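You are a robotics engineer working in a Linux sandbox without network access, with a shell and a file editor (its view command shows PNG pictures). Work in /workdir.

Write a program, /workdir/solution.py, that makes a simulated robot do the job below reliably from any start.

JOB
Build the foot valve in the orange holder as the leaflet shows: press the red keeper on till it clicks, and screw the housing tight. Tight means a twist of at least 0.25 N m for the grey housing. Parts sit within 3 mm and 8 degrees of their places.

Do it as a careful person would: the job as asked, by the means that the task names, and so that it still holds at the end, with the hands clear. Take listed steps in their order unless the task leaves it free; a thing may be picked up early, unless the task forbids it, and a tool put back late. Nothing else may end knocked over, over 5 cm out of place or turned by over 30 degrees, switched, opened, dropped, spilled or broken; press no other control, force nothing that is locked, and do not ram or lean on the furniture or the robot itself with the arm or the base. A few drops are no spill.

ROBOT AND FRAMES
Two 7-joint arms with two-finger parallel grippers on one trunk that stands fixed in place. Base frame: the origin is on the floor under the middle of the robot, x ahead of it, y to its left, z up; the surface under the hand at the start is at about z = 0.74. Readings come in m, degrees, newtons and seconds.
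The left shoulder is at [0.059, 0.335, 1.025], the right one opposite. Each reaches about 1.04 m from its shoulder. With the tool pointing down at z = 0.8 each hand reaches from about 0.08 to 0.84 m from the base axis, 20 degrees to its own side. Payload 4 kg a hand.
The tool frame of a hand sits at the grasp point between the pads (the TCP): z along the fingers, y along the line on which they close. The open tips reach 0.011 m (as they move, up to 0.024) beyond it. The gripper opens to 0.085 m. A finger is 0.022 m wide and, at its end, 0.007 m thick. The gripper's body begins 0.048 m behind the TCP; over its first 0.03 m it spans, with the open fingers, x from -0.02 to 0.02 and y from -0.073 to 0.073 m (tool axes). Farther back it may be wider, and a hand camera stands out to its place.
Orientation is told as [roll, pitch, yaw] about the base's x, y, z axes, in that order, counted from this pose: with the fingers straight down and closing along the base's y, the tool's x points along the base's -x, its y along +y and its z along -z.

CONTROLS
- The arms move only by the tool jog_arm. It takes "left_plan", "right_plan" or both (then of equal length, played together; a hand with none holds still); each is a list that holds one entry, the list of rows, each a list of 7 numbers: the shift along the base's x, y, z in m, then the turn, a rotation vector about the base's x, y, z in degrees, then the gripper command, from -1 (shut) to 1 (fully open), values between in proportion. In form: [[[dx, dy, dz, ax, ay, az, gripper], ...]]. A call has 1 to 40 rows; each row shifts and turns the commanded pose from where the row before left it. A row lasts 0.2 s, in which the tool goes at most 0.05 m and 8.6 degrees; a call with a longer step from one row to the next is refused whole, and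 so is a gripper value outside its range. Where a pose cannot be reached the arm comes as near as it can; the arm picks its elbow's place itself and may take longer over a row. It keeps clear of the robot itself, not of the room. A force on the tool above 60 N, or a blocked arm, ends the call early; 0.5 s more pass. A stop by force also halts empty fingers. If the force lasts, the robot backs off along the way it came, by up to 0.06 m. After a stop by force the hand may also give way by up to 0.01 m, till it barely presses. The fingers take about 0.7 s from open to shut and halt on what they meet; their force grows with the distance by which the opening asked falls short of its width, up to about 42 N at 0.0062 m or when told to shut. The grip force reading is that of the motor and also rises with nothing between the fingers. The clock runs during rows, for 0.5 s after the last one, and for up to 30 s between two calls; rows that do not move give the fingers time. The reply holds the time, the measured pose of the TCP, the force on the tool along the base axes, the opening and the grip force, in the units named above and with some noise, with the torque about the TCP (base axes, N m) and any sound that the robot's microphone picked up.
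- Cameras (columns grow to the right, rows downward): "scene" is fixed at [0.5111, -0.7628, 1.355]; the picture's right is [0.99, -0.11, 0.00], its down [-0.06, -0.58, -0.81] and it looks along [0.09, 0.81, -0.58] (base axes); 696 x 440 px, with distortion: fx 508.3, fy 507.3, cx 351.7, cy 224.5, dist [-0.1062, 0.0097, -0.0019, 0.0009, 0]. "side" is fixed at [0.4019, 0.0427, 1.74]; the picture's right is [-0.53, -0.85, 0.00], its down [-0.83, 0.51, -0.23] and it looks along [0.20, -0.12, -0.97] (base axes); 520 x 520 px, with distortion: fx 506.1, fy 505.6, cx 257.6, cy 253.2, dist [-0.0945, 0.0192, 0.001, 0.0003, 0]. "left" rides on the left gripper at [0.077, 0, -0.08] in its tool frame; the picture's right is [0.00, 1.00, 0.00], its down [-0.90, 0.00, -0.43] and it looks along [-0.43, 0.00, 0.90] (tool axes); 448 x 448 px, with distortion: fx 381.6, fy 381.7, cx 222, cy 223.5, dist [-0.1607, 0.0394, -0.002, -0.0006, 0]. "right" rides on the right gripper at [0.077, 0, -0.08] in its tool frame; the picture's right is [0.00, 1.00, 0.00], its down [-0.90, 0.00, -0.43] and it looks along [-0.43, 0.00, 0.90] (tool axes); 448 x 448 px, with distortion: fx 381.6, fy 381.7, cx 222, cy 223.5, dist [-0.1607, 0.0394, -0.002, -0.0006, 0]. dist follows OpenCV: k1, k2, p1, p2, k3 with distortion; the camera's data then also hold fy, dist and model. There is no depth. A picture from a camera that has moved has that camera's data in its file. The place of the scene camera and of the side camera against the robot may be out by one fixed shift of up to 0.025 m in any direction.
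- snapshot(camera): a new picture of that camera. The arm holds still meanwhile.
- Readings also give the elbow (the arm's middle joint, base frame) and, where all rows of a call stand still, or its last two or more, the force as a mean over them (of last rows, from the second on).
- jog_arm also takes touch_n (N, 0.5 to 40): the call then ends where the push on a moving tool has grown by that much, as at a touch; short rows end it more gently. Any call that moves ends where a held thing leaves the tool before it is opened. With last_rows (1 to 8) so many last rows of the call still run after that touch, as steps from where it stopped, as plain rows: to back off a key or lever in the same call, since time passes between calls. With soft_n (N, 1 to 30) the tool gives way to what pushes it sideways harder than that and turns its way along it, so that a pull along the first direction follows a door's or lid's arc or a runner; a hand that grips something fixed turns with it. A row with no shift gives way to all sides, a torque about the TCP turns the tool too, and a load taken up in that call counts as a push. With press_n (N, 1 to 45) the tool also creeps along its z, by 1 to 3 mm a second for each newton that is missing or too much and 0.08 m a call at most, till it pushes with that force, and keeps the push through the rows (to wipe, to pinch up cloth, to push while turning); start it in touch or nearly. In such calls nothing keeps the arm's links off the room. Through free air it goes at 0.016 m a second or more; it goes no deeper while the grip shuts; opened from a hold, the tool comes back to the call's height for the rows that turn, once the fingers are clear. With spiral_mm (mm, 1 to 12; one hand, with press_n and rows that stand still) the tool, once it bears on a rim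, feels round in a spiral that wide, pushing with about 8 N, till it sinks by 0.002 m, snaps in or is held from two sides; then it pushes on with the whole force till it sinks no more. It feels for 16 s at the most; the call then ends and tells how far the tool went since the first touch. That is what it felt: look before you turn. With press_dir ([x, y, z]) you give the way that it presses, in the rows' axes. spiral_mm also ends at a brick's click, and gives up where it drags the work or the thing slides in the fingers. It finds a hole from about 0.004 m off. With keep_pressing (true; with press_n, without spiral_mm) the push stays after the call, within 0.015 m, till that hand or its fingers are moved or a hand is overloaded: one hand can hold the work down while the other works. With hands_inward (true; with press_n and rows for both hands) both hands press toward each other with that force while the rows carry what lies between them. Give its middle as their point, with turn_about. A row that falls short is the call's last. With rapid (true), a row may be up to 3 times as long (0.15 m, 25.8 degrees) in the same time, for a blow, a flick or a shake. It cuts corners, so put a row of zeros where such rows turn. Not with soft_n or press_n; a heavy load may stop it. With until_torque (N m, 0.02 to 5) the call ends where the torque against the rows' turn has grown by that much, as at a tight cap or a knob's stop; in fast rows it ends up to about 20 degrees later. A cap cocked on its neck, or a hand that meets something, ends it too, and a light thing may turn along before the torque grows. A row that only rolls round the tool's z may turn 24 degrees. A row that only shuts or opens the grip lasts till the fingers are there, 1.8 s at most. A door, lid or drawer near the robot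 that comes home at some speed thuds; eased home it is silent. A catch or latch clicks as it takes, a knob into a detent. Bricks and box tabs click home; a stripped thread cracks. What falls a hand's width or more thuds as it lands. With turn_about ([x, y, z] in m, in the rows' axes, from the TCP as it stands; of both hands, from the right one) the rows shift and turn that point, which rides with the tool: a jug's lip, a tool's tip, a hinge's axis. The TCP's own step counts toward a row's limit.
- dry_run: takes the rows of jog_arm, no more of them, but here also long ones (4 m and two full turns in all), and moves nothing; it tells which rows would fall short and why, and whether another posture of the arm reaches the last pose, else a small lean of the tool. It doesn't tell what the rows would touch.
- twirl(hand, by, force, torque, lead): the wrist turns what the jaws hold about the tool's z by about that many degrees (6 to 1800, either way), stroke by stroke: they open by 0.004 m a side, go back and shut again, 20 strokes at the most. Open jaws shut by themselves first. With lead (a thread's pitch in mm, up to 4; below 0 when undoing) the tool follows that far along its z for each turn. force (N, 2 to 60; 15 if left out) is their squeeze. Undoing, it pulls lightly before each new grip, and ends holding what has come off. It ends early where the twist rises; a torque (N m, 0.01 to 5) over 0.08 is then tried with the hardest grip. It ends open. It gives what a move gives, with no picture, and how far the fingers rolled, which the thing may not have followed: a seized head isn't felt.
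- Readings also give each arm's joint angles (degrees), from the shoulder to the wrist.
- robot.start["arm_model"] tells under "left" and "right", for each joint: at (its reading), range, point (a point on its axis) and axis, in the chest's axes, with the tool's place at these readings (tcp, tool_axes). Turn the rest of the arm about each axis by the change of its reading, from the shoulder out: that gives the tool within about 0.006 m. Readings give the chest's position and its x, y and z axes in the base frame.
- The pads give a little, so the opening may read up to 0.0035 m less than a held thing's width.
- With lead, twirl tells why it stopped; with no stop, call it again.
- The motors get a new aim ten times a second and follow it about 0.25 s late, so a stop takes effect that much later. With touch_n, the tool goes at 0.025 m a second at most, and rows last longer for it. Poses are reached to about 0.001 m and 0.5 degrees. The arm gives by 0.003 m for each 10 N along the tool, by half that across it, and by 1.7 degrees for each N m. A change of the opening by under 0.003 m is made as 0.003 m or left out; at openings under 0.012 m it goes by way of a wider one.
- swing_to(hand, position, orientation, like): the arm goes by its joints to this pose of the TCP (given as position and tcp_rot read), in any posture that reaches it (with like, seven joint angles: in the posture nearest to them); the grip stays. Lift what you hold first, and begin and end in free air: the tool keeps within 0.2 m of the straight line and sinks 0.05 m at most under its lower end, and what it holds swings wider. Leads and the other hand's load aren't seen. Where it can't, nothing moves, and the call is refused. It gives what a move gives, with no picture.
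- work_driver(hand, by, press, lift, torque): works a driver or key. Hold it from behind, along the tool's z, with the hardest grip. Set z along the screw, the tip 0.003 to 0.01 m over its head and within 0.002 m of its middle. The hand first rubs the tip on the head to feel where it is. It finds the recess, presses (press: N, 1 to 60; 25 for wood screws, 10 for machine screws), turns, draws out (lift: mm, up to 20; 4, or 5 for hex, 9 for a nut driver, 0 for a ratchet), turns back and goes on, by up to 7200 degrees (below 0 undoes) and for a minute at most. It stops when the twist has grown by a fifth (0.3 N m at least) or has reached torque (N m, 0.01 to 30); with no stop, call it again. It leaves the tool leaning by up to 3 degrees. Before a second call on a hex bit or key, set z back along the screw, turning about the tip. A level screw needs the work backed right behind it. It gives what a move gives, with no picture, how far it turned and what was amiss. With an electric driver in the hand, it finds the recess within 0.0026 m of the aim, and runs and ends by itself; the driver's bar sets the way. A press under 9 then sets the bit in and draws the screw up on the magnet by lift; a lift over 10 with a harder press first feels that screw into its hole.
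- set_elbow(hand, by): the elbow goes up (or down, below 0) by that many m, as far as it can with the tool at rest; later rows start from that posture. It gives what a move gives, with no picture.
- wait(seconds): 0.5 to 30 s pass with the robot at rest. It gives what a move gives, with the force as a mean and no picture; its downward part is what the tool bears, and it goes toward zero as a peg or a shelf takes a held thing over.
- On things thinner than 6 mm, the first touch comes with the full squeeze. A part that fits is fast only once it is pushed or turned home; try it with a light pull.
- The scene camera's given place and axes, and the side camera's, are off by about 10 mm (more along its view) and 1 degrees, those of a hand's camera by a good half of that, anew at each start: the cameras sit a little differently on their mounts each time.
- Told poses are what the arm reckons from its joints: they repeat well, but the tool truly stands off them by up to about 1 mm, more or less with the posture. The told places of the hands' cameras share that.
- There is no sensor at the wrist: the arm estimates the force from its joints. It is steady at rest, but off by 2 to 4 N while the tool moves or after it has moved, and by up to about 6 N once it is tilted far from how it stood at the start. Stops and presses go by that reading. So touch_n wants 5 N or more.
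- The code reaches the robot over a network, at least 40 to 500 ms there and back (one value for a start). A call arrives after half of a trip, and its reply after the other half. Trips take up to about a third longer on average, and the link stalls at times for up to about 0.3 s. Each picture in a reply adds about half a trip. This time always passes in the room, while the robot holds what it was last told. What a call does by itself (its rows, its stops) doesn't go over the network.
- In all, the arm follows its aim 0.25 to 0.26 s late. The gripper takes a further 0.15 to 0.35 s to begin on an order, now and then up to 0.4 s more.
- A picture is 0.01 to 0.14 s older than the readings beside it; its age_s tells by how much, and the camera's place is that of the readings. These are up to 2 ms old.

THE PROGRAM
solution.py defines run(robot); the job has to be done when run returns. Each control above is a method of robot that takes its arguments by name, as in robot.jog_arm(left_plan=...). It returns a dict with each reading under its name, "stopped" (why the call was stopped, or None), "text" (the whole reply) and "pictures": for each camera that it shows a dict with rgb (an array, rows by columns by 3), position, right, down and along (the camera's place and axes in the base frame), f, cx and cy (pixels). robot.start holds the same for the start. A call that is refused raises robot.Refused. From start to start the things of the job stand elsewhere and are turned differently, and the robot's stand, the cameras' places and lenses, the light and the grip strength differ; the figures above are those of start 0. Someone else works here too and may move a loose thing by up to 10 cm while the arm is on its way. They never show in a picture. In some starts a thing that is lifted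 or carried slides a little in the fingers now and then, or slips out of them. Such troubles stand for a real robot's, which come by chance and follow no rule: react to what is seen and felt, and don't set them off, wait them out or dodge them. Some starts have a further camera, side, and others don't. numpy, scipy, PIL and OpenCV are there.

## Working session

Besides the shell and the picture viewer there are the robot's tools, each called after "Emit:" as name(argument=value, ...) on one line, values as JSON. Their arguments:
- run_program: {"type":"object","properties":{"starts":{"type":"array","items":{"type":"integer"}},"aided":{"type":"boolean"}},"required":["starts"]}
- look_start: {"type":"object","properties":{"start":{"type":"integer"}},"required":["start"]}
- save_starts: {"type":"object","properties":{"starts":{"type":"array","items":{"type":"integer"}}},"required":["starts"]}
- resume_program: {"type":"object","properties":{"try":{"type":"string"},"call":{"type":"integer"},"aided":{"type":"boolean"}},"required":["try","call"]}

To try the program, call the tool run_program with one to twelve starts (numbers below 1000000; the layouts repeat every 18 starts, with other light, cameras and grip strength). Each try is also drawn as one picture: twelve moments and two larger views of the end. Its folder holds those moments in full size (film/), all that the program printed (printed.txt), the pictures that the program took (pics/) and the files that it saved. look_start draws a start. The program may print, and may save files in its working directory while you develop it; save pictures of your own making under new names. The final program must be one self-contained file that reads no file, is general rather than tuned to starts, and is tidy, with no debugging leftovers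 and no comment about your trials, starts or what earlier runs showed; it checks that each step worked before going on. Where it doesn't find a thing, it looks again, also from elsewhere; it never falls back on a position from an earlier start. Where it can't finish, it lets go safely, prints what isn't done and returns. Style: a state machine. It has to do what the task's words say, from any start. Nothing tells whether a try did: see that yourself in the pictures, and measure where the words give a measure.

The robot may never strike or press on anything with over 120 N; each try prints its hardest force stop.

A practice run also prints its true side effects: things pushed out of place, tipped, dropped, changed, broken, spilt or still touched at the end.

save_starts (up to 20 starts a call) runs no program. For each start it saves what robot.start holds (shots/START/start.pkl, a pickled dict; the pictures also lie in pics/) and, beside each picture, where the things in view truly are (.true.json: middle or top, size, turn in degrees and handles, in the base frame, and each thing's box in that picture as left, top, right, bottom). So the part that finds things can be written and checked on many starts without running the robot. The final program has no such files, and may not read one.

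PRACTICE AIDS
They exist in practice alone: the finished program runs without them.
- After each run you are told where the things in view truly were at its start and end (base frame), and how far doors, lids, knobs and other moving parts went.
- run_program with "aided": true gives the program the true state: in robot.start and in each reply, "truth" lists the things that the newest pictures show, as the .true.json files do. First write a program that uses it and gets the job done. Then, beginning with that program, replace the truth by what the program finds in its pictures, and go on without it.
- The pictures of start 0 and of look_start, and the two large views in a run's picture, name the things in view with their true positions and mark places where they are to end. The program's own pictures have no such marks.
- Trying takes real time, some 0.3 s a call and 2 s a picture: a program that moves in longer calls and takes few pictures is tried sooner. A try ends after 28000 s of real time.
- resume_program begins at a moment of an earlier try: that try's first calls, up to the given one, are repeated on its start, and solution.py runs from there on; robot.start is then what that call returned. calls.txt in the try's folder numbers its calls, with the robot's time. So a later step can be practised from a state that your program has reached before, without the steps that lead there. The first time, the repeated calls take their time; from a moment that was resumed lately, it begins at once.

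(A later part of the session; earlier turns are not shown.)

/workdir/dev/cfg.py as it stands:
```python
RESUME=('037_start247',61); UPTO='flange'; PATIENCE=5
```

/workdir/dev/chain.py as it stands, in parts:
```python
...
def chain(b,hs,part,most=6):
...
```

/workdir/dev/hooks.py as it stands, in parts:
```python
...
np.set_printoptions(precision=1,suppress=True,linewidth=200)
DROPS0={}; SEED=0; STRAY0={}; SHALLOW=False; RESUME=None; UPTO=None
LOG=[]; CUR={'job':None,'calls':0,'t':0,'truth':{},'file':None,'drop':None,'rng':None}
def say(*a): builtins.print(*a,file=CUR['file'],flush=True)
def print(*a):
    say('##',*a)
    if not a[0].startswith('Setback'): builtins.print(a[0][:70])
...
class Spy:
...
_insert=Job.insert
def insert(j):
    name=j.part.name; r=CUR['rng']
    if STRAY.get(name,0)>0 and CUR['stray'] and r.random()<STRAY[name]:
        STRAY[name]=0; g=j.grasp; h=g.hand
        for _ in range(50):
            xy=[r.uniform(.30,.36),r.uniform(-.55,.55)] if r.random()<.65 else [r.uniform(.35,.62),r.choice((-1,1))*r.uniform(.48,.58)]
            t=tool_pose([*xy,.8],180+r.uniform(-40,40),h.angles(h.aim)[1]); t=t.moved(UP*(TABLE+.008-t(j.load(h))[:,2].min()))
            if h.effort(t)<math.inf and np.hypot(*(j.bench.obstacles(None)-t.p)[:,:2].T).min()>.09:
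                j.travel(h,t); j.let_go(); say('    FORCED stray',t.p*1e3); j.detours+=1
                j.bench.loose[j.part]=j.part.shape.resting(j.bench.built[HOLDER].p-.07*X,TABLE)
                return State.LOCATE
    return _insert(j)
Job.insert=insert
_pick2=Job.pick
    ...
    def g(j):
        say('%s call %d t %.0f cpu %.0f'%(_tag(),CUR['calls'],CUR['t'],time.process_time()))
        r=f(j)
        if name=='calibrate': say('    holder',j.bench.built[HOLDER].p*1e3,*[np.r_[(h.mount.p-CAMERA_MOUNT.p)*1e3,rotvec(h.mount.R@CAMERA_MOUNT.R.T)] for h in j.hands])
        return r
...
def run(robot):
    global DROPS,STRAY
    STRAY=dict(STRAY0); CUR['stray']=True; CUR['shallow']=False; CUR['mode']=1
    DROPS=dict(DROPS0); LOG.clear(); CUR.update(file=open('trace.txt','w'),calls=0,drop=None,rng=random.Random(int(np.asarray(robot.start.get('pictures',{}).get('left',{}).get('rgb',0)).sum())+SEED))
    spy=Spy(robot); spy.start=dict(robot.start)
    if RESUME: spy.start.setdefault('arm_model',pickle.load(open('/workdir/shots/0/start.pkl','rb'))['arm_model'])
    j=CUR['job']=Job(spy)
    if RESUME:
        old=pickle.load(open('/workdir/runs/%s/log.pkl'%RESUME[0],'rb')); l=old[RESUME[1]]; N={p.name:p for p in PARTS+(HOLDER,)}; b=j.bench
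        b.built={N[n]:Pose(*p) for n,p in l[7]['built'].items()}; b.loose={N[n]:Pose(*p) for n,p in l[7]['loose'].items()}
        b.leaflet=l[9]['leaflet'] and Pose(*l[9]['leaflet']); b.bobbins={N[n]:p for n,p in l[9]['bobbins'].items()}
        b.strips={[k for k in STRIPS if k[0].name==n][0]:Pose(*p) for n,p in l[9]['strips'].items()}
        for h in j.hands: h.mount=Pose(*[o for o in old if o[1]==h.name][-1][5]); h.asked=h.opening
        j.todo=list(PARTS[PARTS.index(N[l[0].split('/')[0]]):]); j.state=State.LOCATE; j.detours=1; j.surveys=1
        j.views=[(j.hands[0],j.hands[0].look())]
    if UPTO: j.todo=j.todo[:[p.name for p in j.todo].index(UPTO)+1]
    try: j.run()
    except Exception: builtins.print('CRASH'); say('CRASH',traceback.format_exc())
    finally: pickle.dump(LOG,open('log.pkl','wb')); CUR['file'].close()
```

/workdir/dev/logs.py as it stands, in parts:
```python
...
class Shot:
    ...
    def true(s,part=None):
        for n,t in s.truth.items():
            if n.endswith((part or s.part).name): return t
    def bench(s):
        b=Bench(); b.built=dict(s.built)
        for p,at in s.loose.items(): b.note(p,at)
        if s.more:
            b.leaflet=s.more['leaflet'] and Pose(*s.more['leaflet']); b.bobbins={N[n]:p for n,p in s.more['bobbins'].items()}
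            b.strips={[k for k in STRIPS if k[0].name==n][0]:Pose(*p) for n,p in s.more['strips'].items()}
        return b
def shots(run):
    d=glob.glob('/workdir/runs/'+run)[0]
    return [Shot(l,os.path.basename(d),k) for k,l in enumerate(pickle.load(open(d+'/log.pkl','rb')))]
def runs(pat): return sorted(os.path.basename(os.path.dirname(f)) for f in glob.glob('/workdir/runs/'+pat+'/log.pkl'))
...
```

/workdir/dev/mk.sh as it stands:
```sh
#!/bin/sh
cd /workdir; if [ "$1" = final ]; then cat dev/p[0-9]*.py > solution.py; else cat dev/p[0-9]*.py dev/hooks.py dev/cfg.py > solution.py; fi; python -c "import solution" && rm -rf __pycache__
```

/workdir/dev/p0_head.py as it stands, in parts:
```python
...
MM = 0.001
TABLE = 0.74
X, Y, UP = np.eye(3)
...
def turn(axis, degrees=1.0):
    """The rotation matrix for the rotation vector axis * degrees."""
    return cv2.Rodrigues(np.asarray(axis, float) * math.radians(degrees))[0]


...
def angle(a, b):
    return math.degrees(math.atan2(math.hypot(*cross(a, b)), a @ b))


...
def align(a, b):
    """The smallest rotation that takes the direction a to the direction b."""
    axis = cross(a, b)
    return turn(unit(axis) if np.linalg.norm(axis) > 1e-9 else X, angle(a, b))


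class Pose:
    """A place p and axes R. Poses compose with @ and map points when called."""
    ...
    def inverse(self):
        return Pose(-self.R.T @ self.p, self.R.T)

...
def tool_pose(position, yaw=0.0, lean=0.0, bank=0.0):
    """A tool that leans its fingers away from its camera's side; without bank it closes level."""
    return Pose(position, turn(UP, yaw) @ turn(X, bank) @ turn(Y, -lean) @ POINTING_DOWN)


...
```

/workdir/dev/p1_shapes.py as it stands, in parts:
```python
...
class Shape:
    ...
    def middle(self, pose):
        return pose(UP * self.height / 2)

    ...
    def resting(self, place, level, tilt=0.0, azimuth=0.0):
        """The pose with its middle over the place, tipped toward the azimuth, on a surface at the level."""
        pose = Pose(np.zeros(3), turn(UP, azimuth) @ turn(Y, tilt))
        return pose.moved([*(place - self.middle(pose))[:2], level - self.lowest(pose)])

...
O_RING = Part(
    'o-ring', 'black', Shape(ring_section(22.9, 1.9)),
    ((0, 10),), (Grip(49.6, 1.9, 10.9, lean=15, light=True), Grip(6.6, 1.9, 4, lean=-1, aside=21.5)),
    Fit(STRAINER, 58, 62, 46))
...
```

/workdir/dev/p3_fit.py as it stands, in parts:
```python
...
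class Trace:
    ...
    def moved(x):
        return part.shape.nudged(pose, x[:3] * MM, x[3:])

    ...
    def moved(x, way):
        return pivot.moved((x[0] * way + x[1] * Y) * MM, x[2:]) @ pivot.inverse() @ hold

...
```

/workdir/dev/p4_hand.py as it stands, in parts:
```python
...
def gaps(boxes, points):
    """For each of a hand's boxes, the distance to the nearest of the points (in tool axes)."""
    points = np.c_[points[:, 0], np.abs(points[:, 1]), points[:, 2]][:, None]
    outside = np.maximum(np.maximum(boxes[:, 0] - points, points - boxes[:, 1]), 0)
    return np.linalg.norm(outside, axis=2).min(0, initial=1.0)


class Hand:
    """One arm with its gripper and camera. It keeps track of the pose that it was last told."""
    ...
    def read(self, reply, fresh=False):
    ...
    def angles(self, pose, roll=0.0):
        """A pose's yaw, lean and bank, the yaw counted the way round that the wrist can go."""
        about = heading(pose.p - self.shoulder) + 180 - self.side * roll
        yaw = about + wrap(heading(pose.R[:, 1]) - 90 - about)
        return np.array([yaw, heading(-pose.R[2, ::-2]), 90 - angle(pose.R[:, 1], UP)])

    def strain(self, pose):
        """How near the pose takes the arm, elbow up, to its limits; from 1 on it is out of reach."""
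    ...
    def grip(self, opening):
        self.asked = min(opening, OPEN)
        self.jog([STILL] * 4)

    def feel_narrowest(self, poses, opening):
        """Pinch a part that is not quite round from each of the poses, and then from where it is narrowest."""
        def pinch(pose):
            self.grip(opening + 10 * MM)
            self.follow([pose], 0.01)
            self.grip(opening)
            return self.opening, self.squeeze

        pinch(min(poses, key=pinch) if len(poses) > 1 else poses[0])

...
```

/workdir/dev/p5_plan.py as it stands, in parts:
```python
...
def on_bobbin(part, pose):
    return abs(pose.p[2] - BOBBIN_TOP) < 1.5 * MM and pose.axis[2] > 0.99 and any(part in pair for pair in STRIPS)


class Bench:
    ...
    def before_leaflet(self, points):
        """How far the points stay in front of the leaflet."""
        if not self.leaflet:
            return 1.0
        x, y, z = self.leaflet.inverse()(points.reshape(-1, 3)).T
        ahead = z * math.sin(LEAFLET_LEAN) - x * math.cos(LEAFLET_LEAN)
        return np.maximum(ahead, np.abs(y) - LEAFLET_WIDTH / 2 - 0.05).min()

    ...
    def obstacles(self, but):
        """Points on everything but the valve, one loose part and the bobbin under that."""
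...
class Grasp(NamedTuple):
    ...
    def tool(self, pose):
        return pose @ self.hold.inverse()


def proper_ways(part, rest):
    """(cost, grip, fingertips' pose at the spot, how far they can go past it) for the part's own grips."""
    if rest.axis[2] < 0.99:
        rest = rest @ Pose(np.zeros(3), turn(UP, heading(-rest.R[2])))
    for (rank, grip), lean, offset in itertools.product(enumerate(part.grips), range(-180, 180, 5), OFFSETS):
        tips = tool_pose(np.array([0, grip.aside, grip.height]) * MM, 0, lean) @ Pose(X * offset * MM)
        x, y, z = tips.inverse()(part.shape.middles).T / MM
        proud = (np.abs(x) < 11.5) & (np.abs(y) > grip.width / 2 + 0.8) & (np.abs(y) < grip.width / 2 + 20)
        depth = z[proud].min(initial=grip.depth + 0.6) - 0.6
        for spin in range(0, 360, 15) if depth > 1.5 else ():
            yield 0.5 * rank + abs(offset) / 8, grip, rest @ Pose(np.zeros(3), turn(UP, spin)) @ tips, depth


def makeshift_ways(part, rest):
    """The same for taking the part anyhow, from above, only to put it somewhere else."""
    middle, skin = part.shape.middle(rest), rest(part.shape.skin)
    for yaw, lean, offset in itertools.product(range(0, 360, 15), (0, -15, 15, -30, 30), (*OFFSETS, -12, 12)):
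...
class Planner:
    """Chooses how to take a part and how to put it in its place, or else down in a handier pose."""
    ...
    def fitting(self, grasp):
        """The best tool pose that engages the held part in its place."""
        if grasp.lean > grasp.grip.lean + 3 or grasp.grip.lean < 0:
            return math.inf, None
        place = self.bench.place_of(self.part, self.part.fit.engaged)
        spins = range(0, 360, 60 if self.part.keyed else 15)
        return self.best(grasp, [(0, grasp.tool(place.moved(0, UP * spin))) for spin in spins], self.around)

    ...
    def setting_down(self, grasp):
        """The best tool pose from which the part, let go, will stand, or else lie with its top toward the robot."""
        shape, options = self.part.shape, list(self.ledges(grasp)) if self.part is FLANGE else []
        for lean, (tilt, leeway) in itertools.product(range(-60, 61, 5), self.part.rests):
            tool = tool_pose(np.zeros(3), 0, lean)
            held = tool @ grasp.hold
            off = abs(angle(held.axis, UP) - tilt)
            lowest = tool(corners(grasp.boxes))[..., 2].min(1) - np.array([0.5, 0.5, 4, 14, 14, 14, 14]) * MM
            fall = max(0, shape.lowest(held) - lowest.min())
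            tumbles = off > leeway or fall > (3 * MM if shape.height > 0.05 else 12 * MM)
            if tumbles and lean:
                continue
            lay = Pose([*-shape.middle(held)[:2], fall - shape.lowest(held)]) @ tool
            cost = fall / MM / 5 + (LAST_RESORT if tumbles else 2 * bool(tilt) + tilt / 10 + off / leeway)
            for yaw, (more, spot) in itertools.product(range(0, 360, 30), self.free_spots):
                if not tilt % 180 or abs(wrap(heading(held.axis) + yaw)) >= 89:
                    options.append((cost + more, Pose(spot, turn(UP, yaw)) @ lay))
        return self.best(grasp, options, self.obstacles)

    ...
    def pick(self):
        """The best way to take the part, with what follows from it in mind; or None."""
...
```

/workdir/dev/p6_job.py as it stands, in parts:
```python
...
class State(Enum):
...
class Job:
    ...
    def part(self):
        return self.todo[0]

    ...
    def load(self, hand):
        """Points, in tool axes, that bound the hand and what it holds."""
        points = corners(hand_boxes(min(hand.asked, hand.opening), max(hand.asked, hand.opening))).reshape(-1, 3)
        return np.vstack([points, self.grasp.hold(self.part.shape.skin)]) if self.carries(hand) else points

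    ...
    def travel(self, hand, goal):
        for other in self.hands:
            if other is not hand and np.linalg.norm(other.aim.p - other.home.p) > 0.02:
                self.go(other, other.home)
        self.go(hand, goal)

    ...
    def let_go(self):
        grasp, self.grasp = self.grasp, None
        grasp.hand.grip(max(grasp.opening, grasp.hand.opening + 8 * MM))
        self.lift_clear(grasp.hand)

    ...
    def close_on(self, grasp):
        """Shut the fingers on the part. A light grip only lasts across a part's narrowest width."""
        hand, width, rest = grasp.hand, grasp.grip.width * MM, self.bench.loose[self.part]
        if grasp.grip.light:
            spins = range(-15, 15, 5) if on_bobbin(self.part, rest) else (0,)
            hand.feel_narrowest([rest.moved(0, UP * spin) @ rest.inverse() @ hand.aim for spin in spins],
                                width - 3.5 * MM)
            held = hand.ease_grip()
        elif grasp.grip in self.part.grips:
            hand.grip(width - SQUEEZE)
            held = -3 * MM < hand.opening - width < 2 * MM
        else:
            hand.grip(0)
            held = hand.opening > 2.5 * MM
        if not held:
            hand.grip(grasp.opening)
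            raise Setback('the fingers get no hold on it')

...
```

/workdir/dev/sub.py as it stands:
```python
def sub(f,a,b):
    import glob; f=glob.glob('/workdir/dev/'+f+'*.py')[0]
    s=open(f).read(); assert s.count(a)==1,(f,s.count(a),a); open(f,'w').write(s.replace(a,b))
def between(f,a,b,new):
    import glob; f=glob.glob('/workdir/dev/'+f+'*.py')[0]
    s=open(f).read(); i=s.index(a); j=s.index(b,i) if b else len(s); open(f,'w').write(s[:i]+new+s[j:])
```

```bash
cd /workdir; cat > dev/ringplan.py <<'E'
exec(open('/workdir/dev/logs.py').read())
exec(open('dev/chain.py').read().split("class Rb")[1].join(["class Rb",""]).rsplit("\nif __name__",1)[0]) if 0 else None
import time
class Rb: pass
def hands(s):
    r=Rb(); r.start=pickle.load(open(f'shots/{s%18}/start.pkl','rb')); hs=[Hand(r,n) for n in('left','right')]
    for h in hs: h.aim=h.home; h.roll=0
    return hs
seen=[]
for run in runs(sys.argv[1]):
    for S in shots(run):
        if S.part is O_RING and O_RING in S.loose and S.more and not on_bobbin(O_RING,S.loose[O_RING]) and S.state in('PICK','LOCATE'):
            at=S.loose[O_RING]; t=S.true()
            if not t or np.linalg.norm(O_RING.shape.middle(at)-t['centre'])>.003 or any(np.linalg.norm(at.p-q)<.004 for q in seen): continue
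            seen.append(at.p); b=S.bench(); hs=hands(int(run.split('start')[1])); t0=time.time(); P=Planner(b,hs,O_RING); g=P.pick()
            out='NONE'
            if g:
                f=P.fitting(g)[1]; c,d=P.setting_down(g)
                out='%s w%.1f open %.0f %s '%(g.hand.name,g.grip.width,g.opening*1e3,g.hand.angles(g.tool(at)).round())+('fit' if f else 'down %.1f %s tilt %.0f'%(c,g.hand.angles(d).round(),angle((d@g.hold).axis,UP)) if d else 'NO DOWN')
            print(run,S.k,(at.p*1e3).round(),'tilt %.0f'%angle(at.axis,UP),out,'%.1fs'%(time.time()-t0),flush=True)
E
python dev/ringplan.py '03[0-7]*' 2>&1 | tee /tmp/ring_before.txt
```

```text
034_start242 103 [586. 224. 746.] tilt 15 left w6.6 open 25 [ 84. -10.   0.] down 1.3 [180.  -0.   0.] tilt 5 2.8s
034_start242 109 [584. 220. 747.] tilt 16 left w6.6 open 25 [280.  11.   0.] down 1.3 [180.  -0.   0.] tilt 5 3.5s
034_start242 124 [584. 214. 747.] tilt 17 left w6.6 open 25 [301.  12.  -4.] down 1.2 [180.  -0.   0.] tilt 5 4.1s
034_start242 140 [597. 285. 740.] tilt 0 left w6.6 open 25 [180.  -0.  -0.] down 0.9 [180.  -0.   0.] tilt 0 0.4s
037_start242 67 [680. 356. 755.] tilt 21 left w6.6 open 25 [76.  1.  0.] down 1.6 [180. -10.   0.] tilt 10 1.2s
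037_start242 72 [679. 366. 757.] tilt 22 left w49.6 open 68 [242.  -7.   0.] fit 3.2s
037_start242 92 [681. 370. 758.] tilt 21 left w49.6 open 68 [239.  -6.   0.] fit 1.2s
037_start243 66 [658. 181. 750.] tilt 24 left w6.6 open 25 [182. -14.  -0.] down 1.3 [180.   5.   0.] tilt 5 2.0s
037_start244 72 [694. 187. 757.] tilt 20 left w49.6 open 68 [240.  -5.   0.] fit 7.1s
037_start248 83 [676. 239. 745.] tilt 16 left w6.6 open 16 [35.  9. -8.] down 0.9 [180.  -0.   0.] tilt 5 2.2s
037_start248 88 [722. 311. 758.] tilt 24 left w49.6 open 68 [231.   9.   0.] fit 2.0s
037_start249 71 [660. 135. 747.] tilt 20 NONE 4.5s
037_start250 76 [610. 262. 761.] tilt 0 left w49.6 open 68 [135.   0.   0.] fit 2.2s
037_start251 66 [619. 248. 755.] tilt 18 left w6.6 open 25 [267.   6.  -9.] down 1.0 [180.  -0.   0.] tilt 10 2.0s
```

```bash
cd /workdir; python - <<'E'
exec(open('dev/sub.py').read())
sub('p5',"""        for spin in range(0, 360, 15) if depth > 1.5 else ():
            yield 0.5 * rank + abs(offset) / 8, grip, rest @ Pose(np.zeros(3), turn(UP, spin)) @ tips, depth
""","""        for spin in range(0, 360, 15) if depth > 1.5 else ():
            way = rest @ Pose(np.zeros(3), turn(UP, spin)) @ tips
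            yield 0.5 * rank + abs(offset) / 8, grip, way, depth
            if grip.aside and abs(way.R[2, 1]) > 0.05:
                level = Pose(way.p, align(way.R[:, 1], way.R[:, 1] * [1, 1, 0]) @ way.R)
                yield 2 + abs(offset) / 8 + 5 * abs(way.R[2, 1]), grip, level, depth
""")
sub('p5',"""        for lean, (tilt, leeway) in itertools.product(range(-60, 61, 5), self.part.rests):
            tool = tool_pose(np.zeros(3), 0, lean)
""","""        bank = 90 - angle(grasp.hold.axis, Y) if grasp.grip.aside else 0
        for lean, (tilt, leeway) in itertools.product(range(-60, 61, 5), self.part.rests):
            tool = tool_pose(np.zeros(3), 0, lean, bank)
""")
sub('p6',"""            spins = range(-15, 15, 5) if on_bobbin(self.part, rest) else (0,)
            hand.feel_narrowest([rest.moved(0, UP * spin) @ rest.inverse() @ hand.aim for spin in spins],
                                width - 3.5 * MM)
""","""            poses = [rest.moved(0, rest.axis * spin) @ rest.inverse() @ hand.aim for spin in range(-15, 15, 5)]
            hand.feel_narrowest(poses, width - 3.5 * MM)
""")
sub('p4',"pinch(min(poses, key=pinch) if len(poses) > 1 else poses[0])","pinch(min(poses, key=pinch))")
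E
python dev/ringplan.py '03[0-7]*' 2>&1; grep -n "exec\|import" dev/lib.py | head -5
```

```text
034_start242 103 [586. 224. 746.] tilt 15 left w6.6 open 25 [ 84. -10.   0.] down 1.3 [180.  -0.   0.] tilt 5 7.9s
034_start242 109 [584. 220. 747.] tilt 16 left w6.6 open 25 [280.  11.   0.] down 1.3 [180.  -0.   0.] tilt 5 9.6s
034_start242 124 [584. 214. 747.] tilt 17 left w6.6 open 25 [301.  12.  -4.] down 1.2 [180.  -0.   0.] tilt 5 10.9s
034_start242 140 [597. 285. 740.] tilt 0 left w6.6 open 25 [180.  -0.  -0.] down 0.9 [180.  -0.   0.] tilt 0 0.4s
037_start242 67 [680. 356. 755.] tilt 21 left w6.6 open 25 [76.  1.  0.] down 1.6 [180. -10.   0.] tilt 10 2.6s
037_start242 72 [679. 366. 757.] tilt 22 left w49.6 open 68 [242.  -7.   0.] fit 5.9s
037_start242 92 [681. 370. 758.] tilt 21 left w49.6 open 68 [239.  -6.   0.] fit 2.6s
037_start243 66 [658. 181. 750.] tilt 24 left w6.6 open 25 [182. -14.  -0.] down 1.3 [180.   5.   0.] tilt 5 5.9s
037_start244 72 [694. 187. 757.] tilt 20 left w49.6 open 68 [240.  -5.   0.] fit 13.0s
037_start248 83 [676. 239. 745.] tilt 16 left w6.6 open 16 [35.  9. -8.] down 0.9 [180.  -0.   0.] tilt 5 5.1s
037_start248 88 [722. 311. 758.] tilt 24 left w49.6 open 68 [231.   9.   0.] fit 4.1s
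037_start249 71 [660. 135. 747.] tilt 20 left w6.6 open 25 [ 74. -20.   0.] down 2.2 [180.  -0. -17.] tilt 9 11.3s
037_start250 76 [610. 262. 761.] tilt 0 left w49.6 open 68 [135.   0.   0.] fit 2.3s
037_start251 66 [619. 248. 755.] tilt 18 left w6.6 open 25 [267.   6.  -9.] down 1.0 [180.  -0.   0.] tilt 10 4.4s
1:import pickle,sys,glob,json,os
3:exec(compile(_src,'solution_src','exec'))
```

```bash
cd /workdir; python - <<'E'
s=open('dev/hooks.py').read()
s=s.replace("""    return _insert(j)
""","""    if j.grasp.lean>100: CUR['flips'][name]=9
    if name in FLIP0 and j.grasp.lean<30 and CUR['flips'].get(name,0)<3:
        CUR['flips'][name]=CUR['flips'].get(name,0)+1; g=j.grasp; h=g.hand
        for _ in range(400):
            t=tool_pose([r.uniform(.45,.7),r.uniform(-.3,.3),.8],r.uniform(0,360),FLIP0[name]); t=t.moved(UP*(TABLE+.012-t(j.load(h))[:,2].min()))
            if h.strain(t)<.93 and gaps(g.boxes,t.inverse()(Planner(j.bench,j.hands,j.part).obstacles)).min()>.02 and np.hypot(*(j.bench.obstacles(None)-t.p)[:,:2].T).min()>.04 and j.bench.before_leaflet(t(j.load(h)))>.03:
                j.travel(h,t); j.let_go(); say('    FORCED flip',t.p*1e3); j.detours+=1
                j.bench.loose[j.part]=j.part.shape.resting((t@g.hold).p,TABLE)
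                return State.LOCATE
    return _insert(j)
""")
s=s.replace("RESUME=None;","RESUME=None; FLIP0={};").replace("CUR['stray']=True;","CUR['stray']=True; CUR['flips']={};")
open('dev/hooks.py','w').write(s)
E
echo "FLIP0={'flange':-90}; DROPS0={'o-ring':.9}; UPTO='o-ring'" > dev/cfg.py; sh dev/mk.sh; cat dev/sum.py
```

```text
import sys,glob,re
AB=dict(SURVEY='SV',CALIBRATE='CAL',TAKE_STOCK='TS',LOCATE='L',PICK='P',SET_DOWN='SD',INSERT='I',SCREW='SC',INSPECT='v',CLICK='C',NEXT_PART='',RECOVER='',LOSE='',FINISH='F')
for pat in sys.argv[1:]:
  for f in sorted(glob.glob('/workdir/runs/'+pat+'/trace.txt')):
    out=[];cur=None;last=''
    for l in open(f):
        m=re.match(r'(\S+)/(\w+) call (\d+) t (\d+)',l)
        if m:
            if m[1]!=cur: cur=m[1]; out.append('\n  '+cur[:4]+':')
            out.append(AB.get(m[2],m[2])); t=m[4]; st=m[2]
        elif l.startswith('## Setback'): out.append('<'+l.split(': ',1)[1].strip().replace('it ','').replace('the ','')[:34]+'>')
        elif l.startswith('## Not') or l.startswith('CRASH'): out.append('!!'+l.strip()[:60])
        elif 'FORCED' in l: out.append('FD')
        elif l.startswith('    plan'):
            w=l.split(); a=re.search(r'\[(.*)\]',l)[1].split(); out.append('(%s%s%s %d/%d φ%s)'%(w[1][0],w[3],'*' if 'makeshift' in l else '',float(a[1]),float(a[2]),w[-1]))
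        elif l.startswith('    swing') and st!='SURVEY': out.append('SWING')
        elif l.startswith('    HELD'): out.append('HELD')
        elif l.startswith('    find') and st=='LOCATE':
            e=re.search(r'err \[(.*)\] tilt (\d+)/(\S+)',l)
            if 'None' in l.split('true')[0]: out.append('none')
            elif e:
                d=max(abs(float(x)) for x in e[1].split())
                if d>2.5 or int(e[2])>3: out.append('[e%.0f t%s/%s]'%(d,e[2],e[3]))
    rows=' '.join(x for x in out if x).split('\n')[1:]
    rows=[r.strip() for r in rows if not re.fullmatch(r'\s*\S+ (SV CAL TS )?L P \(\S+ -?\d+/0 φ\d+\) I v( C)?\s*|\s*-: F\s*|\s*hous: L P \(\S+ \S+ φ\d+\) I SD L P \(\S+ \S+ φ\d+\) I SC v\s*',r)]
    print(f.split('/')[-2],'t',t,'|',' | '.join(r[:420] for r in rows))
```

Emit:
run_program(starts=[242,244,248,249,252,253,254,255,256,257], aided=true)

```text
start 242: the program ran to its end; ended at 1189 s after 753 calls; force stops 0; side effects: none; picture: runs/042_start242/film.png
truly, at the start (base frame, m): blue strainer middle [0.576, 0.031, 0.769], turned 48.0 degrees; stemmed seat middle [0.578, 0.368, 0.764], turned 45.0 degrees; rubber disc middle [0.676, 0.31, 0.761], turned -101.0 degrees; brass flange middle [0.703, 0.048, 0.764], turned -93.0 degrees; steel spring middle [0.652, -0.051, 0.746], turned 88.0 degrees; black o-ring middle [0.69, 0.384, 0.761], turned -101.0 degrees; red keeper middle [0.698, -0.062, 0.764], turned -93.0 degrees; grey housing middle [0.457, 0.083, 0.766], turned 152.0 degrees; short bobbin strip middle [0.683, 0.347, 0.751], turned -101.0 degrees; long bobbin strip middle [0.7, -0.007, 0.751], turned -93.0 degrees
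truly, at the end (base frame, m): blue strainer middle [0.618, 0.15, 0.779], turned 30.0 degrees; stemmed seat middle [0.618, 0.15, 0.826], turned 46.0 degrees; rubber disc middle [0.618, 0.15, 0.816], turned -99.0 degrees; brass flange middle [0.618, 0.149, 0.824], turned 162.0 degrees; steel spring middle [0.618, 0.149, 0.836], turned 75.0 degrees; black o-ring middle [0.618, 0.15, 0.798], turned -109.0 degrees; red keeper middle [0.618, 0.15, 0.85], turned -91.0 degrees; grey housing middle [0.457, 0.083, 0.766], turned 152.0 degrees; short bobbin strip middle [0.685, 0.354, 0.751], turned -99.0 degrees
The foot valve is built: the keeper has clicked and the housing is tig

start 244: the program ran to its end; ended at 881 s after 502 calls; force stops 0; side effects: none; picture: runs/042_start244/film.png
truly, at the start (base frame, m): blue strainer middle [0.583, 0.335, 0.769], turned -24.0 degrees; stemmed seat middle [0.593, 0.159, 0.764], turned 34.0 degrees; rubber disc middle [0.714, 0.125, 0.761], turned -81.0 degrees; brass flange middle [0.75, -0.101, 0.764], turned -114.0 degrees; steel spring middle [0.751, -0.001, 0.747], turned -30.0 degrees; black o-ring middle [0.702, 0.199, 0.761], turned -81.0 degrees; red keeper middle [0.706, -0.202, 0.764], turned -114.0 degrees; grey housing middle [0.539, -0.112, 0.766], turned -178.0 degrees; short bobbin strip middle [0.708, 0.162, 0.751], turned -81.0 degrees; long bobbin strip middle [0.728, -0.152, 0.751], turned -114.0 degrees
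truly, at the end (base frame, m): blue strainer middle [0.618, 0.039, 0.777], turned -8.0 degrees; stemmed seat middle [0.593, -0.073, 0.754], turned 71.0 degrees; rubber disc middle [0.602, -0.073, 0.756], turned 148.0 degrees; brass flange middle [0.595, -0.073, 0.753], turned -109.0 degrees; steel spring middle [0.582, -0.072, 0.751], turned 88.0 degrees; black o-ring middle [0.616, 0.053, 0.798], turned -24.0 degrees; red keeper middle [0.57, -0.072, 0.75], turned -145.0 degrees; grey housing middle [0.539, -0.112, 0.766], turned -178.0 degrees
The foot valve is built: the keeper has clicked and the housing is tig

start 248: the program ran to its end; ended at 1163 s after 758 calls; force stops 0; side effects: none; picture: runs/042_start248/film.png
truly, at the start (base frame, m): blue strainer middle [0.513, 0.297, 0.769], turned -125.0 degrees; stemmed seat middle [0.75, 0.109, 0.764], turned 78.0 degrees; rubber disc middle [0.712, 0.228, 0.761], turned -93.0 degrees; brass flange middle [0.615, 0.014, 0.764], turned -120.0 degrees; steel spring middle [0.758, 0.054, 0.747], turned -96.0 degrees; black o-ring middle [0.716, 0.303, 0.761], turned -93.0 degrees; red keeper middle [0.559, -0.081, 0.764], turned -120.0 degrees; grey housing middle [0.751, -0.041, 0.766], turned -117.0 degrees; long bobbin strip middle [0.587, -0.033, 0.751], turned -120.0 degrees; short bobbin strip middle [0.714, 0.266, 0.751], turned -93.0 degrees
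truly, at the end (base frame, m): blue strainer middle [0.618, 0.15, 0.779], turned 90.0 degrees; stemmed seat middle [0.618, 0.15, 0.826], turned 82.0 degrees; rubber disc middle [0.618, 0.149, 0.816], turned -90.0 degrees; brass flange middle [0.618, 0.149, 0.824], turned 2.0 degrees; steel spring middle [0.619, 0.149, 0.836], turned -91.0 degrees; black o-ring middle [0.618, 0.15, 0.798], turned -67.0 degrees; red keeper middle [0.618, 0.15, 0.85], turned -117.0 degrees; grey housing middle [0.751, -0.041, 0.766], turned -117.0 degrees
The foot valve is built: the keeper has clicked and the housing is tig

start 249: the program ran to its end; ended at 897 s after 537 calls; force stops 0; side effects: none; picture: runs/042_start249/film.png
truly, at the start (base frame, m): blue strainer middle [0.502, 0.276, 0.769], turned -74.0 degrees; stemmed seat middle [0.53, -0.021, 0.764], turned 165.0 degrees; rubber disc middle [0.712, 0.159, 0.761], turned -66.0 degrees; brass flange middle [0.608, -0.009, 0.764], turned -92.0 degrees; steel spring middle [0.643, -0.26, 0.747], turned -31.0 degrees; black o-ring middle [0.682, 0.228, 0.761], turned -66.0 degrees; red keeper middle [0.605, -0.119, 0.764], turned -92.0 degrees; grey housing middle [0.75, -0.181, 0.766], turned 124.0 degrees; short bobbin strip middle [0.697, 0.193, 0.751], turned -66.0 degrees; long bobbin strip middle [0.606, -0.064, 0.751], turned -92.0 degrees
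truly, at the end (base frame, m): blue strainer middle [0.618, 0.1, 0.779], turned -90.0 degrees; stemmed seat middle [0.619, 0.1, 0.826], turned 165.0 degrees; rubber disc middle [0.619, 0.101, 0.816], turned -66.0 degrees; brass flange middle [0.619, 0.1, 0.824], turned -91.0 degrees; steel spring middle [0.619, 0.101, 0.836], turned -1.0 degrees; black o-ring middle [0.619, 0.1, 0.798], turned -65.0 degrees; red keeper middle [0.619, 0.1, 0.85], turned -91.0 degrees; grey housing middle [0.75, -0.181, 0.766], turned 124.0 degrees
The foot valve is built: the keeper has clicked and the housing is tig

start 252: the program ran to its end; ended at 1072 s after 581 calls; force stops 0; side effects: none; picture: runs/042_start252/film.png
truly, at the start (base frame, m): blue strainer middle [0.503, -0.02, 0.769], turned 80.0 degrees; stemmed seat middle [0.798, -0.114, 0.764], turned 73.0 degrees; rubber disc middle [0.592, 0.197, 0.761], turned -88.0 degrees; brass flange middle [0.718, 0.003, 0.764], turned -89.0 degrees; steel spring middle [0.613, -0.216, 0.747], turned -152.0 degrees; black o-ring middle [0.59, 0.271, 0.761], turned -88.0 degrees; red keeper middle [0.719, -0.107, 0.764], turned -89.0 degrees; grey housing middle [0.758, -0.338, 0.766], turned 47.0 degrees; short bobbin strip middle [0.591, 0.234, 0.751], turned -88.0 degrees; long bobbin strip middle [0.719, -0.052, 0.751], turned -89.0 degrees
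truly, at the end (base frame, m): blue strainer middle [0.618, 0.05, 0.779], turned 90.0 degrees; stemmed seat middle [0.618, 0.05, 0.826], turned 73.0 degrees; rubber disc middle [0.618, 0.05, 0.816], turned -89.0 degrees; brass flange middle [0.619, 0.051, 0.824], turned 92.0 degrees; steel spring middle [0.619, 0.051, 0.836], turned -151.0 degrees; black o-ring middle [0.618, 0.051, 0.798], turned -127.0 degrees; red keeper middle [0.618, 0.05, 0.85], turned -89.0 degrees; grey housing middle [0.758, -0.338, 0.766], turned 47.0 degrees; short bobbin strip middle [0.594, 0.235, 0.751], turned -87.0 degrees
The foot valve is built: the keeper has clicked and the housing is tig

start 253: the program ran to its end; ended at 871 s after 528 calls; force stops 0; side effects: none; picture: runs/042_start253/film.png
truly, at the start (base frame, m): blue strainer middle [0.39, -0.079, 0.769], turned 180.0 degrees; stemmed seat middle [0.686, -0.154, 0.764], turned -43.0 degrees; rubber disc middle [0.55, 0.13, 0.761], turned -76.0 degrees; brass flange middle [0.608, -0.124, 0.764], turned -106.0 degrees; steel spring middle [0.457, -0.271, 0.747], turned 78.0 degrees; black o-ring middle [0.532, 0.202, 0.761], turned -76.0 degrees; red keeper middle [0.578, -0.23, 0.764], turned -106.0 degrees; grey housing middle [0.41, -0.375, 0.766], turned -41.0 degrees; short bobbin strip middle [0.541, 0.166, 0.751], turned -76.0 degrees; foot valve leaflet middle [0.83, -0.042, 0.873], turned -92.0 degrees; long bobbin strip middle [0.593, -0.177, 0.751], turned -106.0 degrees
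truly, at the end (base frame, m): blue strainer middle [0.518, -0.05, 0.779], turned 150.0 degrees; stemmed seat middle [0.518, -0.05, 0.826], turned -41.0 degrees; rubber disc middle [0.518, -0.05, 0.816], turned -75.0 degrees; brass flange middle [0.518, -0.05, 0.824], turned -135.0 degrees; steel spring middle [0.518, -0.049, 0.836], turned 79.0 degrees; black o-ring middle [0.518, -0.05, 0.798], turned -81.0 degrees; red keeper middle [0.518, -0.05, 0.85], turned -105.0 degrees; grey housing middle [0.41, -0.375, 0.766], turned -41.0 degrees; short bobbin strip middle [0.545, 0.158, 0.751], turned -77.0 degrees
The foot valve is built: the keeper has clicked and the housing is tig

start 254: the program ran to its end; ended at 885 s after 507 calls; force stops 0; side effects: none; picture: runs/042_start254/film.png
truly, at the start (base frame, m): blue strainer middle [0.667, 0.15, 0.769], turned 146.0 degrees; stemmed seat middle [0.346, -0.003, 0.764], turned -121.0 degrees; rubber disc middle [0.493, 0.186, 0.761], turned -108.0 degrees; brass flange middle [0.634, -0.049, 0.764], turned -64.0 degrees; steel spring middle [0.545, -0.06, 0.747], turned -175.0 degrees; black o-ring middle [0.517, 0.257, 0.761], turned -108.0 degrees; red keeper middle [0.683, -0.148, 0.764], turned -64.0 degrees; grey housing middle [0.491, -0.212, 0.766], turned 118.0 degrees; short bobbin strip middle [0.505, 0.222, 0.751], turned -108.0 degrees; long bobbin strip middle [0.659, -0.099, 0.751], turned -64.0 degrees
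truly, at the end (base frame, m): blue strainer middle [0.518, 0.05, 0.779], turned 150.0 degrees; stemmed seat middle [0.518, 0.05, 0.826], turned -121.0 degrees; rubber disc middle [0.519, 0.05, 0.816], turned -111.0 degrees; brass flange middle [0.519, 0.05, 0.824], turned -149.0 degrees; steel spring middle [0.518, 0.05, 0.836], turned -176.0 degrees; black o-ring middle [0.518, 0.05, 0.798], turned -60.0 degrees; red keeper middle [0.519, 0.05, 0.85], turned -64.0 degrees; grey housing middle [0.491, -0.212, 0.766], turned 118.0 degrees; short bobbin strip middle [0.504, 0.221, 0.751], turned -109.0 degrees
The foot valve is built: the keeper has clicked and the housing is tig

start 255: the program ran to its end; ended at 1023 s after 521 calls; force stops 0; side effects: none; picture: runs/042_start255/film.png
truly, at the start (base frame, m): blue strainer middle [0.586, 0.196, 0.769], turned -28.0 degrees; stemmed seat middle [0.503, -0.214, 0.764], turned 127.0 degrees; rubber disc middle [0.694, 0.212, 0.761], turned -93.0 degrees; brass flange middle [0.65, -0.085, 0.764], turned -127.0 degrees; steel spring middle [0.615, -0.278, 0.747], turned 53.0 degrees; black o-ring middle [0.698, 0.287, 0.761], turned -93.0 degrees; red keeper middle [0.584, -0.173, 0.764], turned -127.0 degrees; grey housing middle [0.442, -0.075, 0.766], turned -173.0 degrees; short bobbin strip middle [0.696, 0.25, 0.751], turned -93.0 degrees; long bobbin strip middle [0.617, -0.129, 0.751], turned -127.0 degrees
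truly, at the end (base frame, m): blue strainer middle [0.568, 0.05, 0.779], turned -30.0 degrees; stemmed seat middle [0.568, 0.05, 0.826], turned 123.0 degrees; rubber disc middle [0.567, 0.05, 0.816], turned -96.0 degrees; brass flange middle [0.568, 0.05, 0.824], turned 178.0 degrees; steel spring middle [0.568, 0.05, 0.836], turned 52.0 degrees; black o-ring middle [0.568, 0.05, 0.798], turned -90.0 degrees; red keeper middle [0.568, 0.05, 0.85], turned -127.0 degrees; grey housing middle [0.439, 0.002, 0.767], turned -99.0 degrees
The foot valve is built: the keeper has clicked and the housing is tig

start 256: the program ran to its end; ended at 1133 s after 616 calls; force stops 0; side effects: none; picture: runs/042_start256/film.png
truly, at the start (base frame, m): blue strainer middle [0.732, -0.026, 0.769], turned -24.0 degrees; stemmed seat middle [0.572, -0.444, 0.764], turned -112.0 degrees; rubber disc middle [0.646, 0.075, 0.761], turned -80.0 degrees; brass flange middle [0.673, -0.202, 0.764], turned -96.0 degrees; steel spring middle [0.568, 0.091, 0.747], turned 66.0 degrees; black o-ring middle [0.633, 0.148, 0.761], turned -80.0 degrees; red keeper middle [0.662, -0.312, 0.764], turned -96.0 degrees; grey housing middle [0.398, -0.164, 0.766], turned 64.0 degrees; short bobbin strip middle [0.64, 0.112, 0.751], turned -80.0 degrees; long bobbin strip middle [0.667, -0.257, 0.751], turned -96.0 degrees
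truly, at the end (base frame, m): blue strainer middle [0.618, -0.05, 0.779], turned -30.0 degrees; stemmed seat middle [0.618, -0.049, 0.826], turned -115.0 degrees; rubber disc middle [0.618, -0.049, 0.816], turned 40.0 degrees; brass flange middle [0.618, -0.049, 0.824], turned 101.0 degrees; steel spring middle [0.617, -0.05, 0.836], turned 65.0 degrees; black o-ring middle [0.618, -0.05, 0.798], turned 16.0 degrees; red keeper middle [0.618, -0.049, 0.85], turned -95.0 degrees; grey housing middle [0.398, -0.164, 0.766], turned 64.0 degrees
The foot valve is built: the keeper has clicked and the housing is tig

start 257: the program ran to its end; ended at 1212 s after 765 calls; force stops 0; side effects: none; picture: runs/042_start257/film.png
truly, at the start (base frame, m): blue strainer middle [0.684, 0.029, 0.769], turned 108.0 degrees; stemmed seat middle [0.57, -0.15, 0.764], turned -118.0 degrees; rubber disc middle [0.634, 0.168, 0.761], turned -126.0 degrees; brass flange middle [0.646, -0.056, 0.764], turned -71.0 degrees; steel spring middle [0.697, -0.126, 0.755], turned 106.0 degrees; black o-ring middle [0.678, 0.228, 0.761], turned -126.0 degrees; red keeper middle [0.682, -0.159, 0.764], turned -71.0 degrees; grey housing middle [0.43, -0.033, 0.766], turned -151.0 degrees; short bobbin strip middle [0.656, 0.198, 0.751], turned -126.0 degrees; long bobbin strip middle [0.664, -0.107, 0.751], turned -71.0 degrees; foot valve leaflet middle [0.907, 0.096, 0.873], turned -88.0 degrees
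truly, at the end (base frame, m): blue strainer middle [0.568, 0.05, 0.779], turned 90.0 degrees; stemmed seat middle [0.568, 0.049, 0.826], turned -118.0 degrees; rubber disc middle [0.568, 0.049, 0.816], turned -126.0 degrees; brass flange middle [0.569, 0.049, 0.824], turned 171.0 degrees; steel spring middle [0.568, 0.05, 0.836], turned 105.0 degrees; black o-ring middle [0.636, 0.163, 0.75], turned -124.0 degrees; red keeper middle [0.568, 0.049, 0.85], turned -71.0 degrees; grey housing middle [0.43, -0.033, 0.766], turned -151.0 degrees
Not done: o-ring
```

```bash
cd /workdir; python dev/sum.py '042*'; awk '/^keeper\/CLICK/{p=1} p' runs/042_start244/trace.txt | grep -v '^      grip' | cut -c1-170
```

```text
042_start242 t 1182 | flan: L P (l13.8 0/0 φ0) I FD L P (l13.8 0/0 φ0) I FD L [e1 t180/180] [e1 t180/180] P (l27.8 30/0 φ150) I SD L P (l13.8 5/0 φ5) I v | spri: L [e0 t90/90] P (r12 -15/0 φ75) I v | o-ri: L P (l49.6 0/0 φ0) I FD <slipped from fingers> L [e1 t18/19] P (l6.6 -16/-9 φ0) <fingers get no hold on it> L [e1 t17/18] P (l6.6 9/-8 φ5) <fingers get no hold on it> L [e1 t25/22] P (l6.6 15/0 φ10) <fingers get no hold on it> L [e0 t26/24] P (l6.6 14/18 φ5) <fingers get no hold on it> L SV TS <is not found> L SV TS L [e0 t24/24] P (l6.6 7/5 φ15) <fingers get no hold on it> L [e1 t24/22] P (l6.6 -19/0 φ5) <is n
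042_start244 t 874 | seat: L P (l6 0/0 φ0) <is not where was> L P (l6 0/0 φ0) I v | flan: L P (r13.8 -5/0 φ5) I FD L P (r13.8 0/0 φ0) I <slipped from fingers> L P (r13.8 0/0 φ0) I FD L P (l13.8 5/0 φ5) I v | o-ri: L P (l49.6 0/0 φ0) I FD <slipped from fingers> L [e1 t17/164] P (l6.6 12/0 φ5) I SD FD <slipped from fingers> L [e0 t22/158] [e0 t22/158] P (l49.6 -6/0 φ15) I v
042_start248 t 1156 | stra: SV CAL TS L P (l40.6 0/0 φ0) I <slipped from fingers> L [e1 t83/82] [e1 t82/82] P (l51 -42/0 φ40) I SD L P (l40.6 0/0 φ0) I <slipped from fingers> L [e0 t82/82] [e1 t82/82] P (l51 -32/0 φ50) I SD L P (l40.6 0/0 φ0) I v | flan: L P (l13.8 0/0 φ0) I FD L P (l13.8 0/0 φ0) I FD L P (l13.8 0/0 φ0) I FD L P (l27.8 30/0 φ150) I SD <found no way there; nothing moved> SD <found no way there; nothing moved> I SD <found no way there; nothing moved> SD <found no way there; nothing moved> I SD <found no way there; nothing moved> SD <found no way there; nothing moved> I SD <found no way there; nothing moved> SD <found no way there; nothing moved>  | o-ri: L P (l49.6 0/0 φ0) I FD <slipped from fingers> L P (l6.6 0/0 φ0) <slipped from fingers> L [e1 t15/16] P (l6.6 -1/14 φ5) I SD L P (l49.6 0/0 φ0) I v
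042_start249 t 890 | flan: L P (l13.8 0/0 φ0) I FD L P (l13.8 0/0 φ0) I FD L P (l13.8 0/0 φ0) I FD L [e0 t180/180] [e0 t180/180] P (l27.8 30/0 φ150) I SD L P (l13.8 5/0 φ5) I v | o-ri: L P (l49.6 0/0 φ0) I FD <slipped from fingers> L P (l49.6 0/0 φ0) <is not between fingers> L P (l49.6 0/0 φ0) I v
042_start252 t 1065 | flan: L P (l13.8 -5/0 φ5) I FD L P (l13.8 0/0 φ0) I FD L [e1 t180/180] [e2 t180/180] P (l27.8 30/0 φ150) I SD L P (l13.8 5/0 φ5) I v | o-ri: L P (l49.6 0/0 φ0) I FD <slipped from fingers> L [e1 t13/14] [e1 t13/14] P (l6.6 1/0 φ12) FD <slipped from fingers> L [e2 t24/23] P (l6.6 -9/0 φ15) I SD L [e1 t26/27] [e1 t26/27] P (l6.6 0/0 φ27) I SD L P (l49.6 0/0 φ0) <is not between fingers> L P (l49.6 0/0 φ0) I v
042_start253 t 864 | flan: L P (r13.8 0/0 φ0) I FD L P (r27.8 30/0 φ150) I SD L P (r13.8 0/0 φ0) I v | o-ri: L P (l49.6 0/0 φ0) I FD <slipped from fingers> L P (l6.6 0/0 φ0) FD <slipped from fingers> L P (l6.6 0/0 φ0) I SD L P (l49.6 0/0 φ0) I v <is not fast in its place> L [e0 t12/14] P (l49.6 37/-3 φ25) <is not between fingers> v
042_start254 t 878 | flan: L P (r13.8 0/0 φ0) I FD L P (l13.8 0/0 φ0) I FD L P (l13.8 0/0 φ0) I FD L P (l13.8 0/0 φ0) I v | o-ri: L P (l49.6 0/0 φ0) I FD <slipped from fingers> L [e0 t25/24] [e1 t24/24] P (l6.6 3/0 φ20) <fingers get no hold on it> L [e0 t24/24] P (r6.6 4/0 φ20) I SD L P (l49.6 0/0 φ0) I v
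042_start255 t 1014 | flan: L P (r13.8 0/0 φ0) I FD L P (l13.8 0/0 φ0) I HELD <left arm was held up> HELD <left arm was held up> I SWING FD L [e1 t180/180] [e1 t180/180] P (l27.8 30/0 φ150) I SD L P (l13.8 5/0 φ5) <slipped from fingers> L P (l13.8 0/0 φ0) I v | o-ri: L P (l49.6 0/0 φ0) I FD <slipped from fingers> L P (l6.6 0/0 φ0) I SD L P (l49.6 0/0 φ0) I v
042_start256 t 1124 | stra: SV CAL TS L P (r40.6 -10/0 φ10) <is not where was> L none P (r40.6 0/0 φ0) I v | flan: L P (r13.8 0/0 φ0) I FD L [e0 t180/180] [e0 t180/180] P (r27.8 30/0 φ150) I SD L P (r13.8 5/0 φ5) I v | o-ri: L P (l49.6 0/0 φ0) I FD <slipped from fingers> L P (l6.6 5/0 φ5) I SD L P (l49.6 0/0 φ0) I FD <slipped from fingers> L [e1 t5/176] P (l6.6 5/0 φ5) <fingers get no hold on it> L P (l6.6 15/0 φ15) <fingers get no hold on it> L P (r6.6 5/0 φ5) <fingers get no hold on it> L P (l6.6 -5/0 φ5) I SD L P (l49.6 0/0 φ0) I v
042_start257 t 1201 | flan: L P (r13.8 0/0 φ0) I FD L [e0 t180/180] [e1 t180/180] P (r27.8 30/0 φ150) I SD L P (l13.8 5/0 φ5) I v | o-ri: L P (l49.6 0/0 φ0) I FD <slipped from fingers> L P <there is no way to take it> L P <there is no way to take it> L P <there is no way to take it> L P <there is no way to take it> L SV TS <is not found> L SV TS L P <there is no way to take it> L P <there is no way to take it> L P <there is no way to take it> L P <there is no way to take it> L SV TS <is not found> L SV TS L P <there is no way to take it> L P <the
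keeper/CLICK call 357 t 620 cpu 97
    sink True went 8.2 of 14.0 side [-1.2  0. ]  F [ 1.5 -1.  -0.9]
    heard snap
keeper/NEXT_PART call 367 t 641 cpu 97
o-ring/LOCATE call 367 t 641 cpu 97
    find #84 o-ring ('1.36', [702.0, 200.0, 761.0], 0) err [ 0.5  1.5 -0.1] tilt 0/0
o-ring/PICK call 373 t 646 cpu 97
    plan left w 49.6  open 68 [195.   0.   0.] phi 0
    sink False went 16.8 of 16.6 side [-0.1  0.1]  F [ 1.9 -1.7 -2.6]
    closed 48.0 force 0.4 calls 23
    in-hand #86 1.33 [-0.2  0.2 -0.2] [ 0.2 -0.5  0. ] err [-0.1  0.8  0.7] tilt 1/0
o-ring/INSERT call 405 t 699 cpu 99
    heard thud
    FORCED DROP at [645.3  98.5 897.3]
## Setback with the o-ring: it slipped from the fingers
o-ring/LOSE call 408 t 706 cpu 99
o-ring/RECOVER call 410 t 710 cpu 99
o-ring/LOCATE call 410 t 710 cpu 99
    find #88 o-ring ('1.24', [639.0, 92.0, 757.0], 17) err [-0.1  0.8  0.4] tilt 17/164
o-ring/PICK call 416 t 715 cpu 102
    plan left w 6.6  open 25 [248.8  12.5   0. ] phi 5
    sink False went 22.7 of 22.6 side [-0.  -0.2]  F [ 0.9 -0.7 -2.5]
    closed 6.0 force 16.6 calls 1
    heard thud
    in-hand #90 1.35 [ 0.2 -0.1  0.2] [-0.1  1.1 -0.1] err [0.1 0.4 0.2] tilt 16/164
o-ring/INSERT call 426 t 748 cpu 116
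o-ring/SET_DOWN call 426 t 748 cpu 116
    FORCED DROP at [721.4 189.4 818.2]
## Setback with the o-ring: it slipped from the fingers
o-ring/LOSE call 429 t 754 cpu 116
o-ring/RECOVER call 431 t 757 cpu 116
o-ring/LOCATE call 433 t 761 cpu 116
    find #92 o-ring ('1.36', [713.0, 192.0, 759.0], 22) err [-0.1  0.4 -0.1] tilt 22/158
    find #94 o-ring ('1.36', [713.0, 192.0, 759.0], 22) err [ 0.4  0.3 -0. ] tilt 22/158
o-ring/PICK call 445 t 774 cpu 122
    plan left w 49.6  open 68 [325.9  -6.7  -0. ] phi 15
    sink False went 24.5 of 24.6 side [-0.2  0. ]  F [ 0.2  0.  -1.6]
    closed 48.4 force 0.3 calls 23
    in-hand #96 1.33 [0.8 0.3 0.7] [-0.1  0.7  0.3] err [ 1.   0.5 -0.8] tilt 22/157
o-ring/INSERT call 477 t 840 cpu 132
    in-hand #97 1.27 [0.  0.2 0. ] [ 0.  -0.1 -0.1] err [ 1.1 -0.9 -0.6] tilt 0/179
    refine #97 strainer 0.56 moved [-0.1  0.3  0. ] at [ 0.3 -0.2  0. ] tilt 0.0 err [ 0.1 11.9  1.8] tilt 0/74
    sink False went 15.0 of 16.1 side [-0.5  0.6] bottom 55.1 F [ 0.5 -1.5 -1.8]
    sink True went 1.4 of 11.0 side [-0.5 -0.7] bottom 52.7 F [-0.2 -1.8 -1.1]
o-ring/INSPECT call 486 t 862 cpu 133
    refine #99 o-ring 0.69 moved [-0.6  0.3  0.7] at [-0.2 -0.3 46.7] tilt 3.5 err [ 1.6 -2.1  0.6] tilt 3/157
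    refine #101 o-ring 0.72 moved [-1.2  1.4 -0.2] at [-0.8  0.9 45.8] tilt 1.6 err [ 1.  -1.  -0.3] tilt 2/157
o-ring/NEXT_PART call 498 t 874 cpu 133
-/FINISH call 498 t 874 cpu 133
## The foot valve is built: the keeper has clicked and the housing is tight.
```

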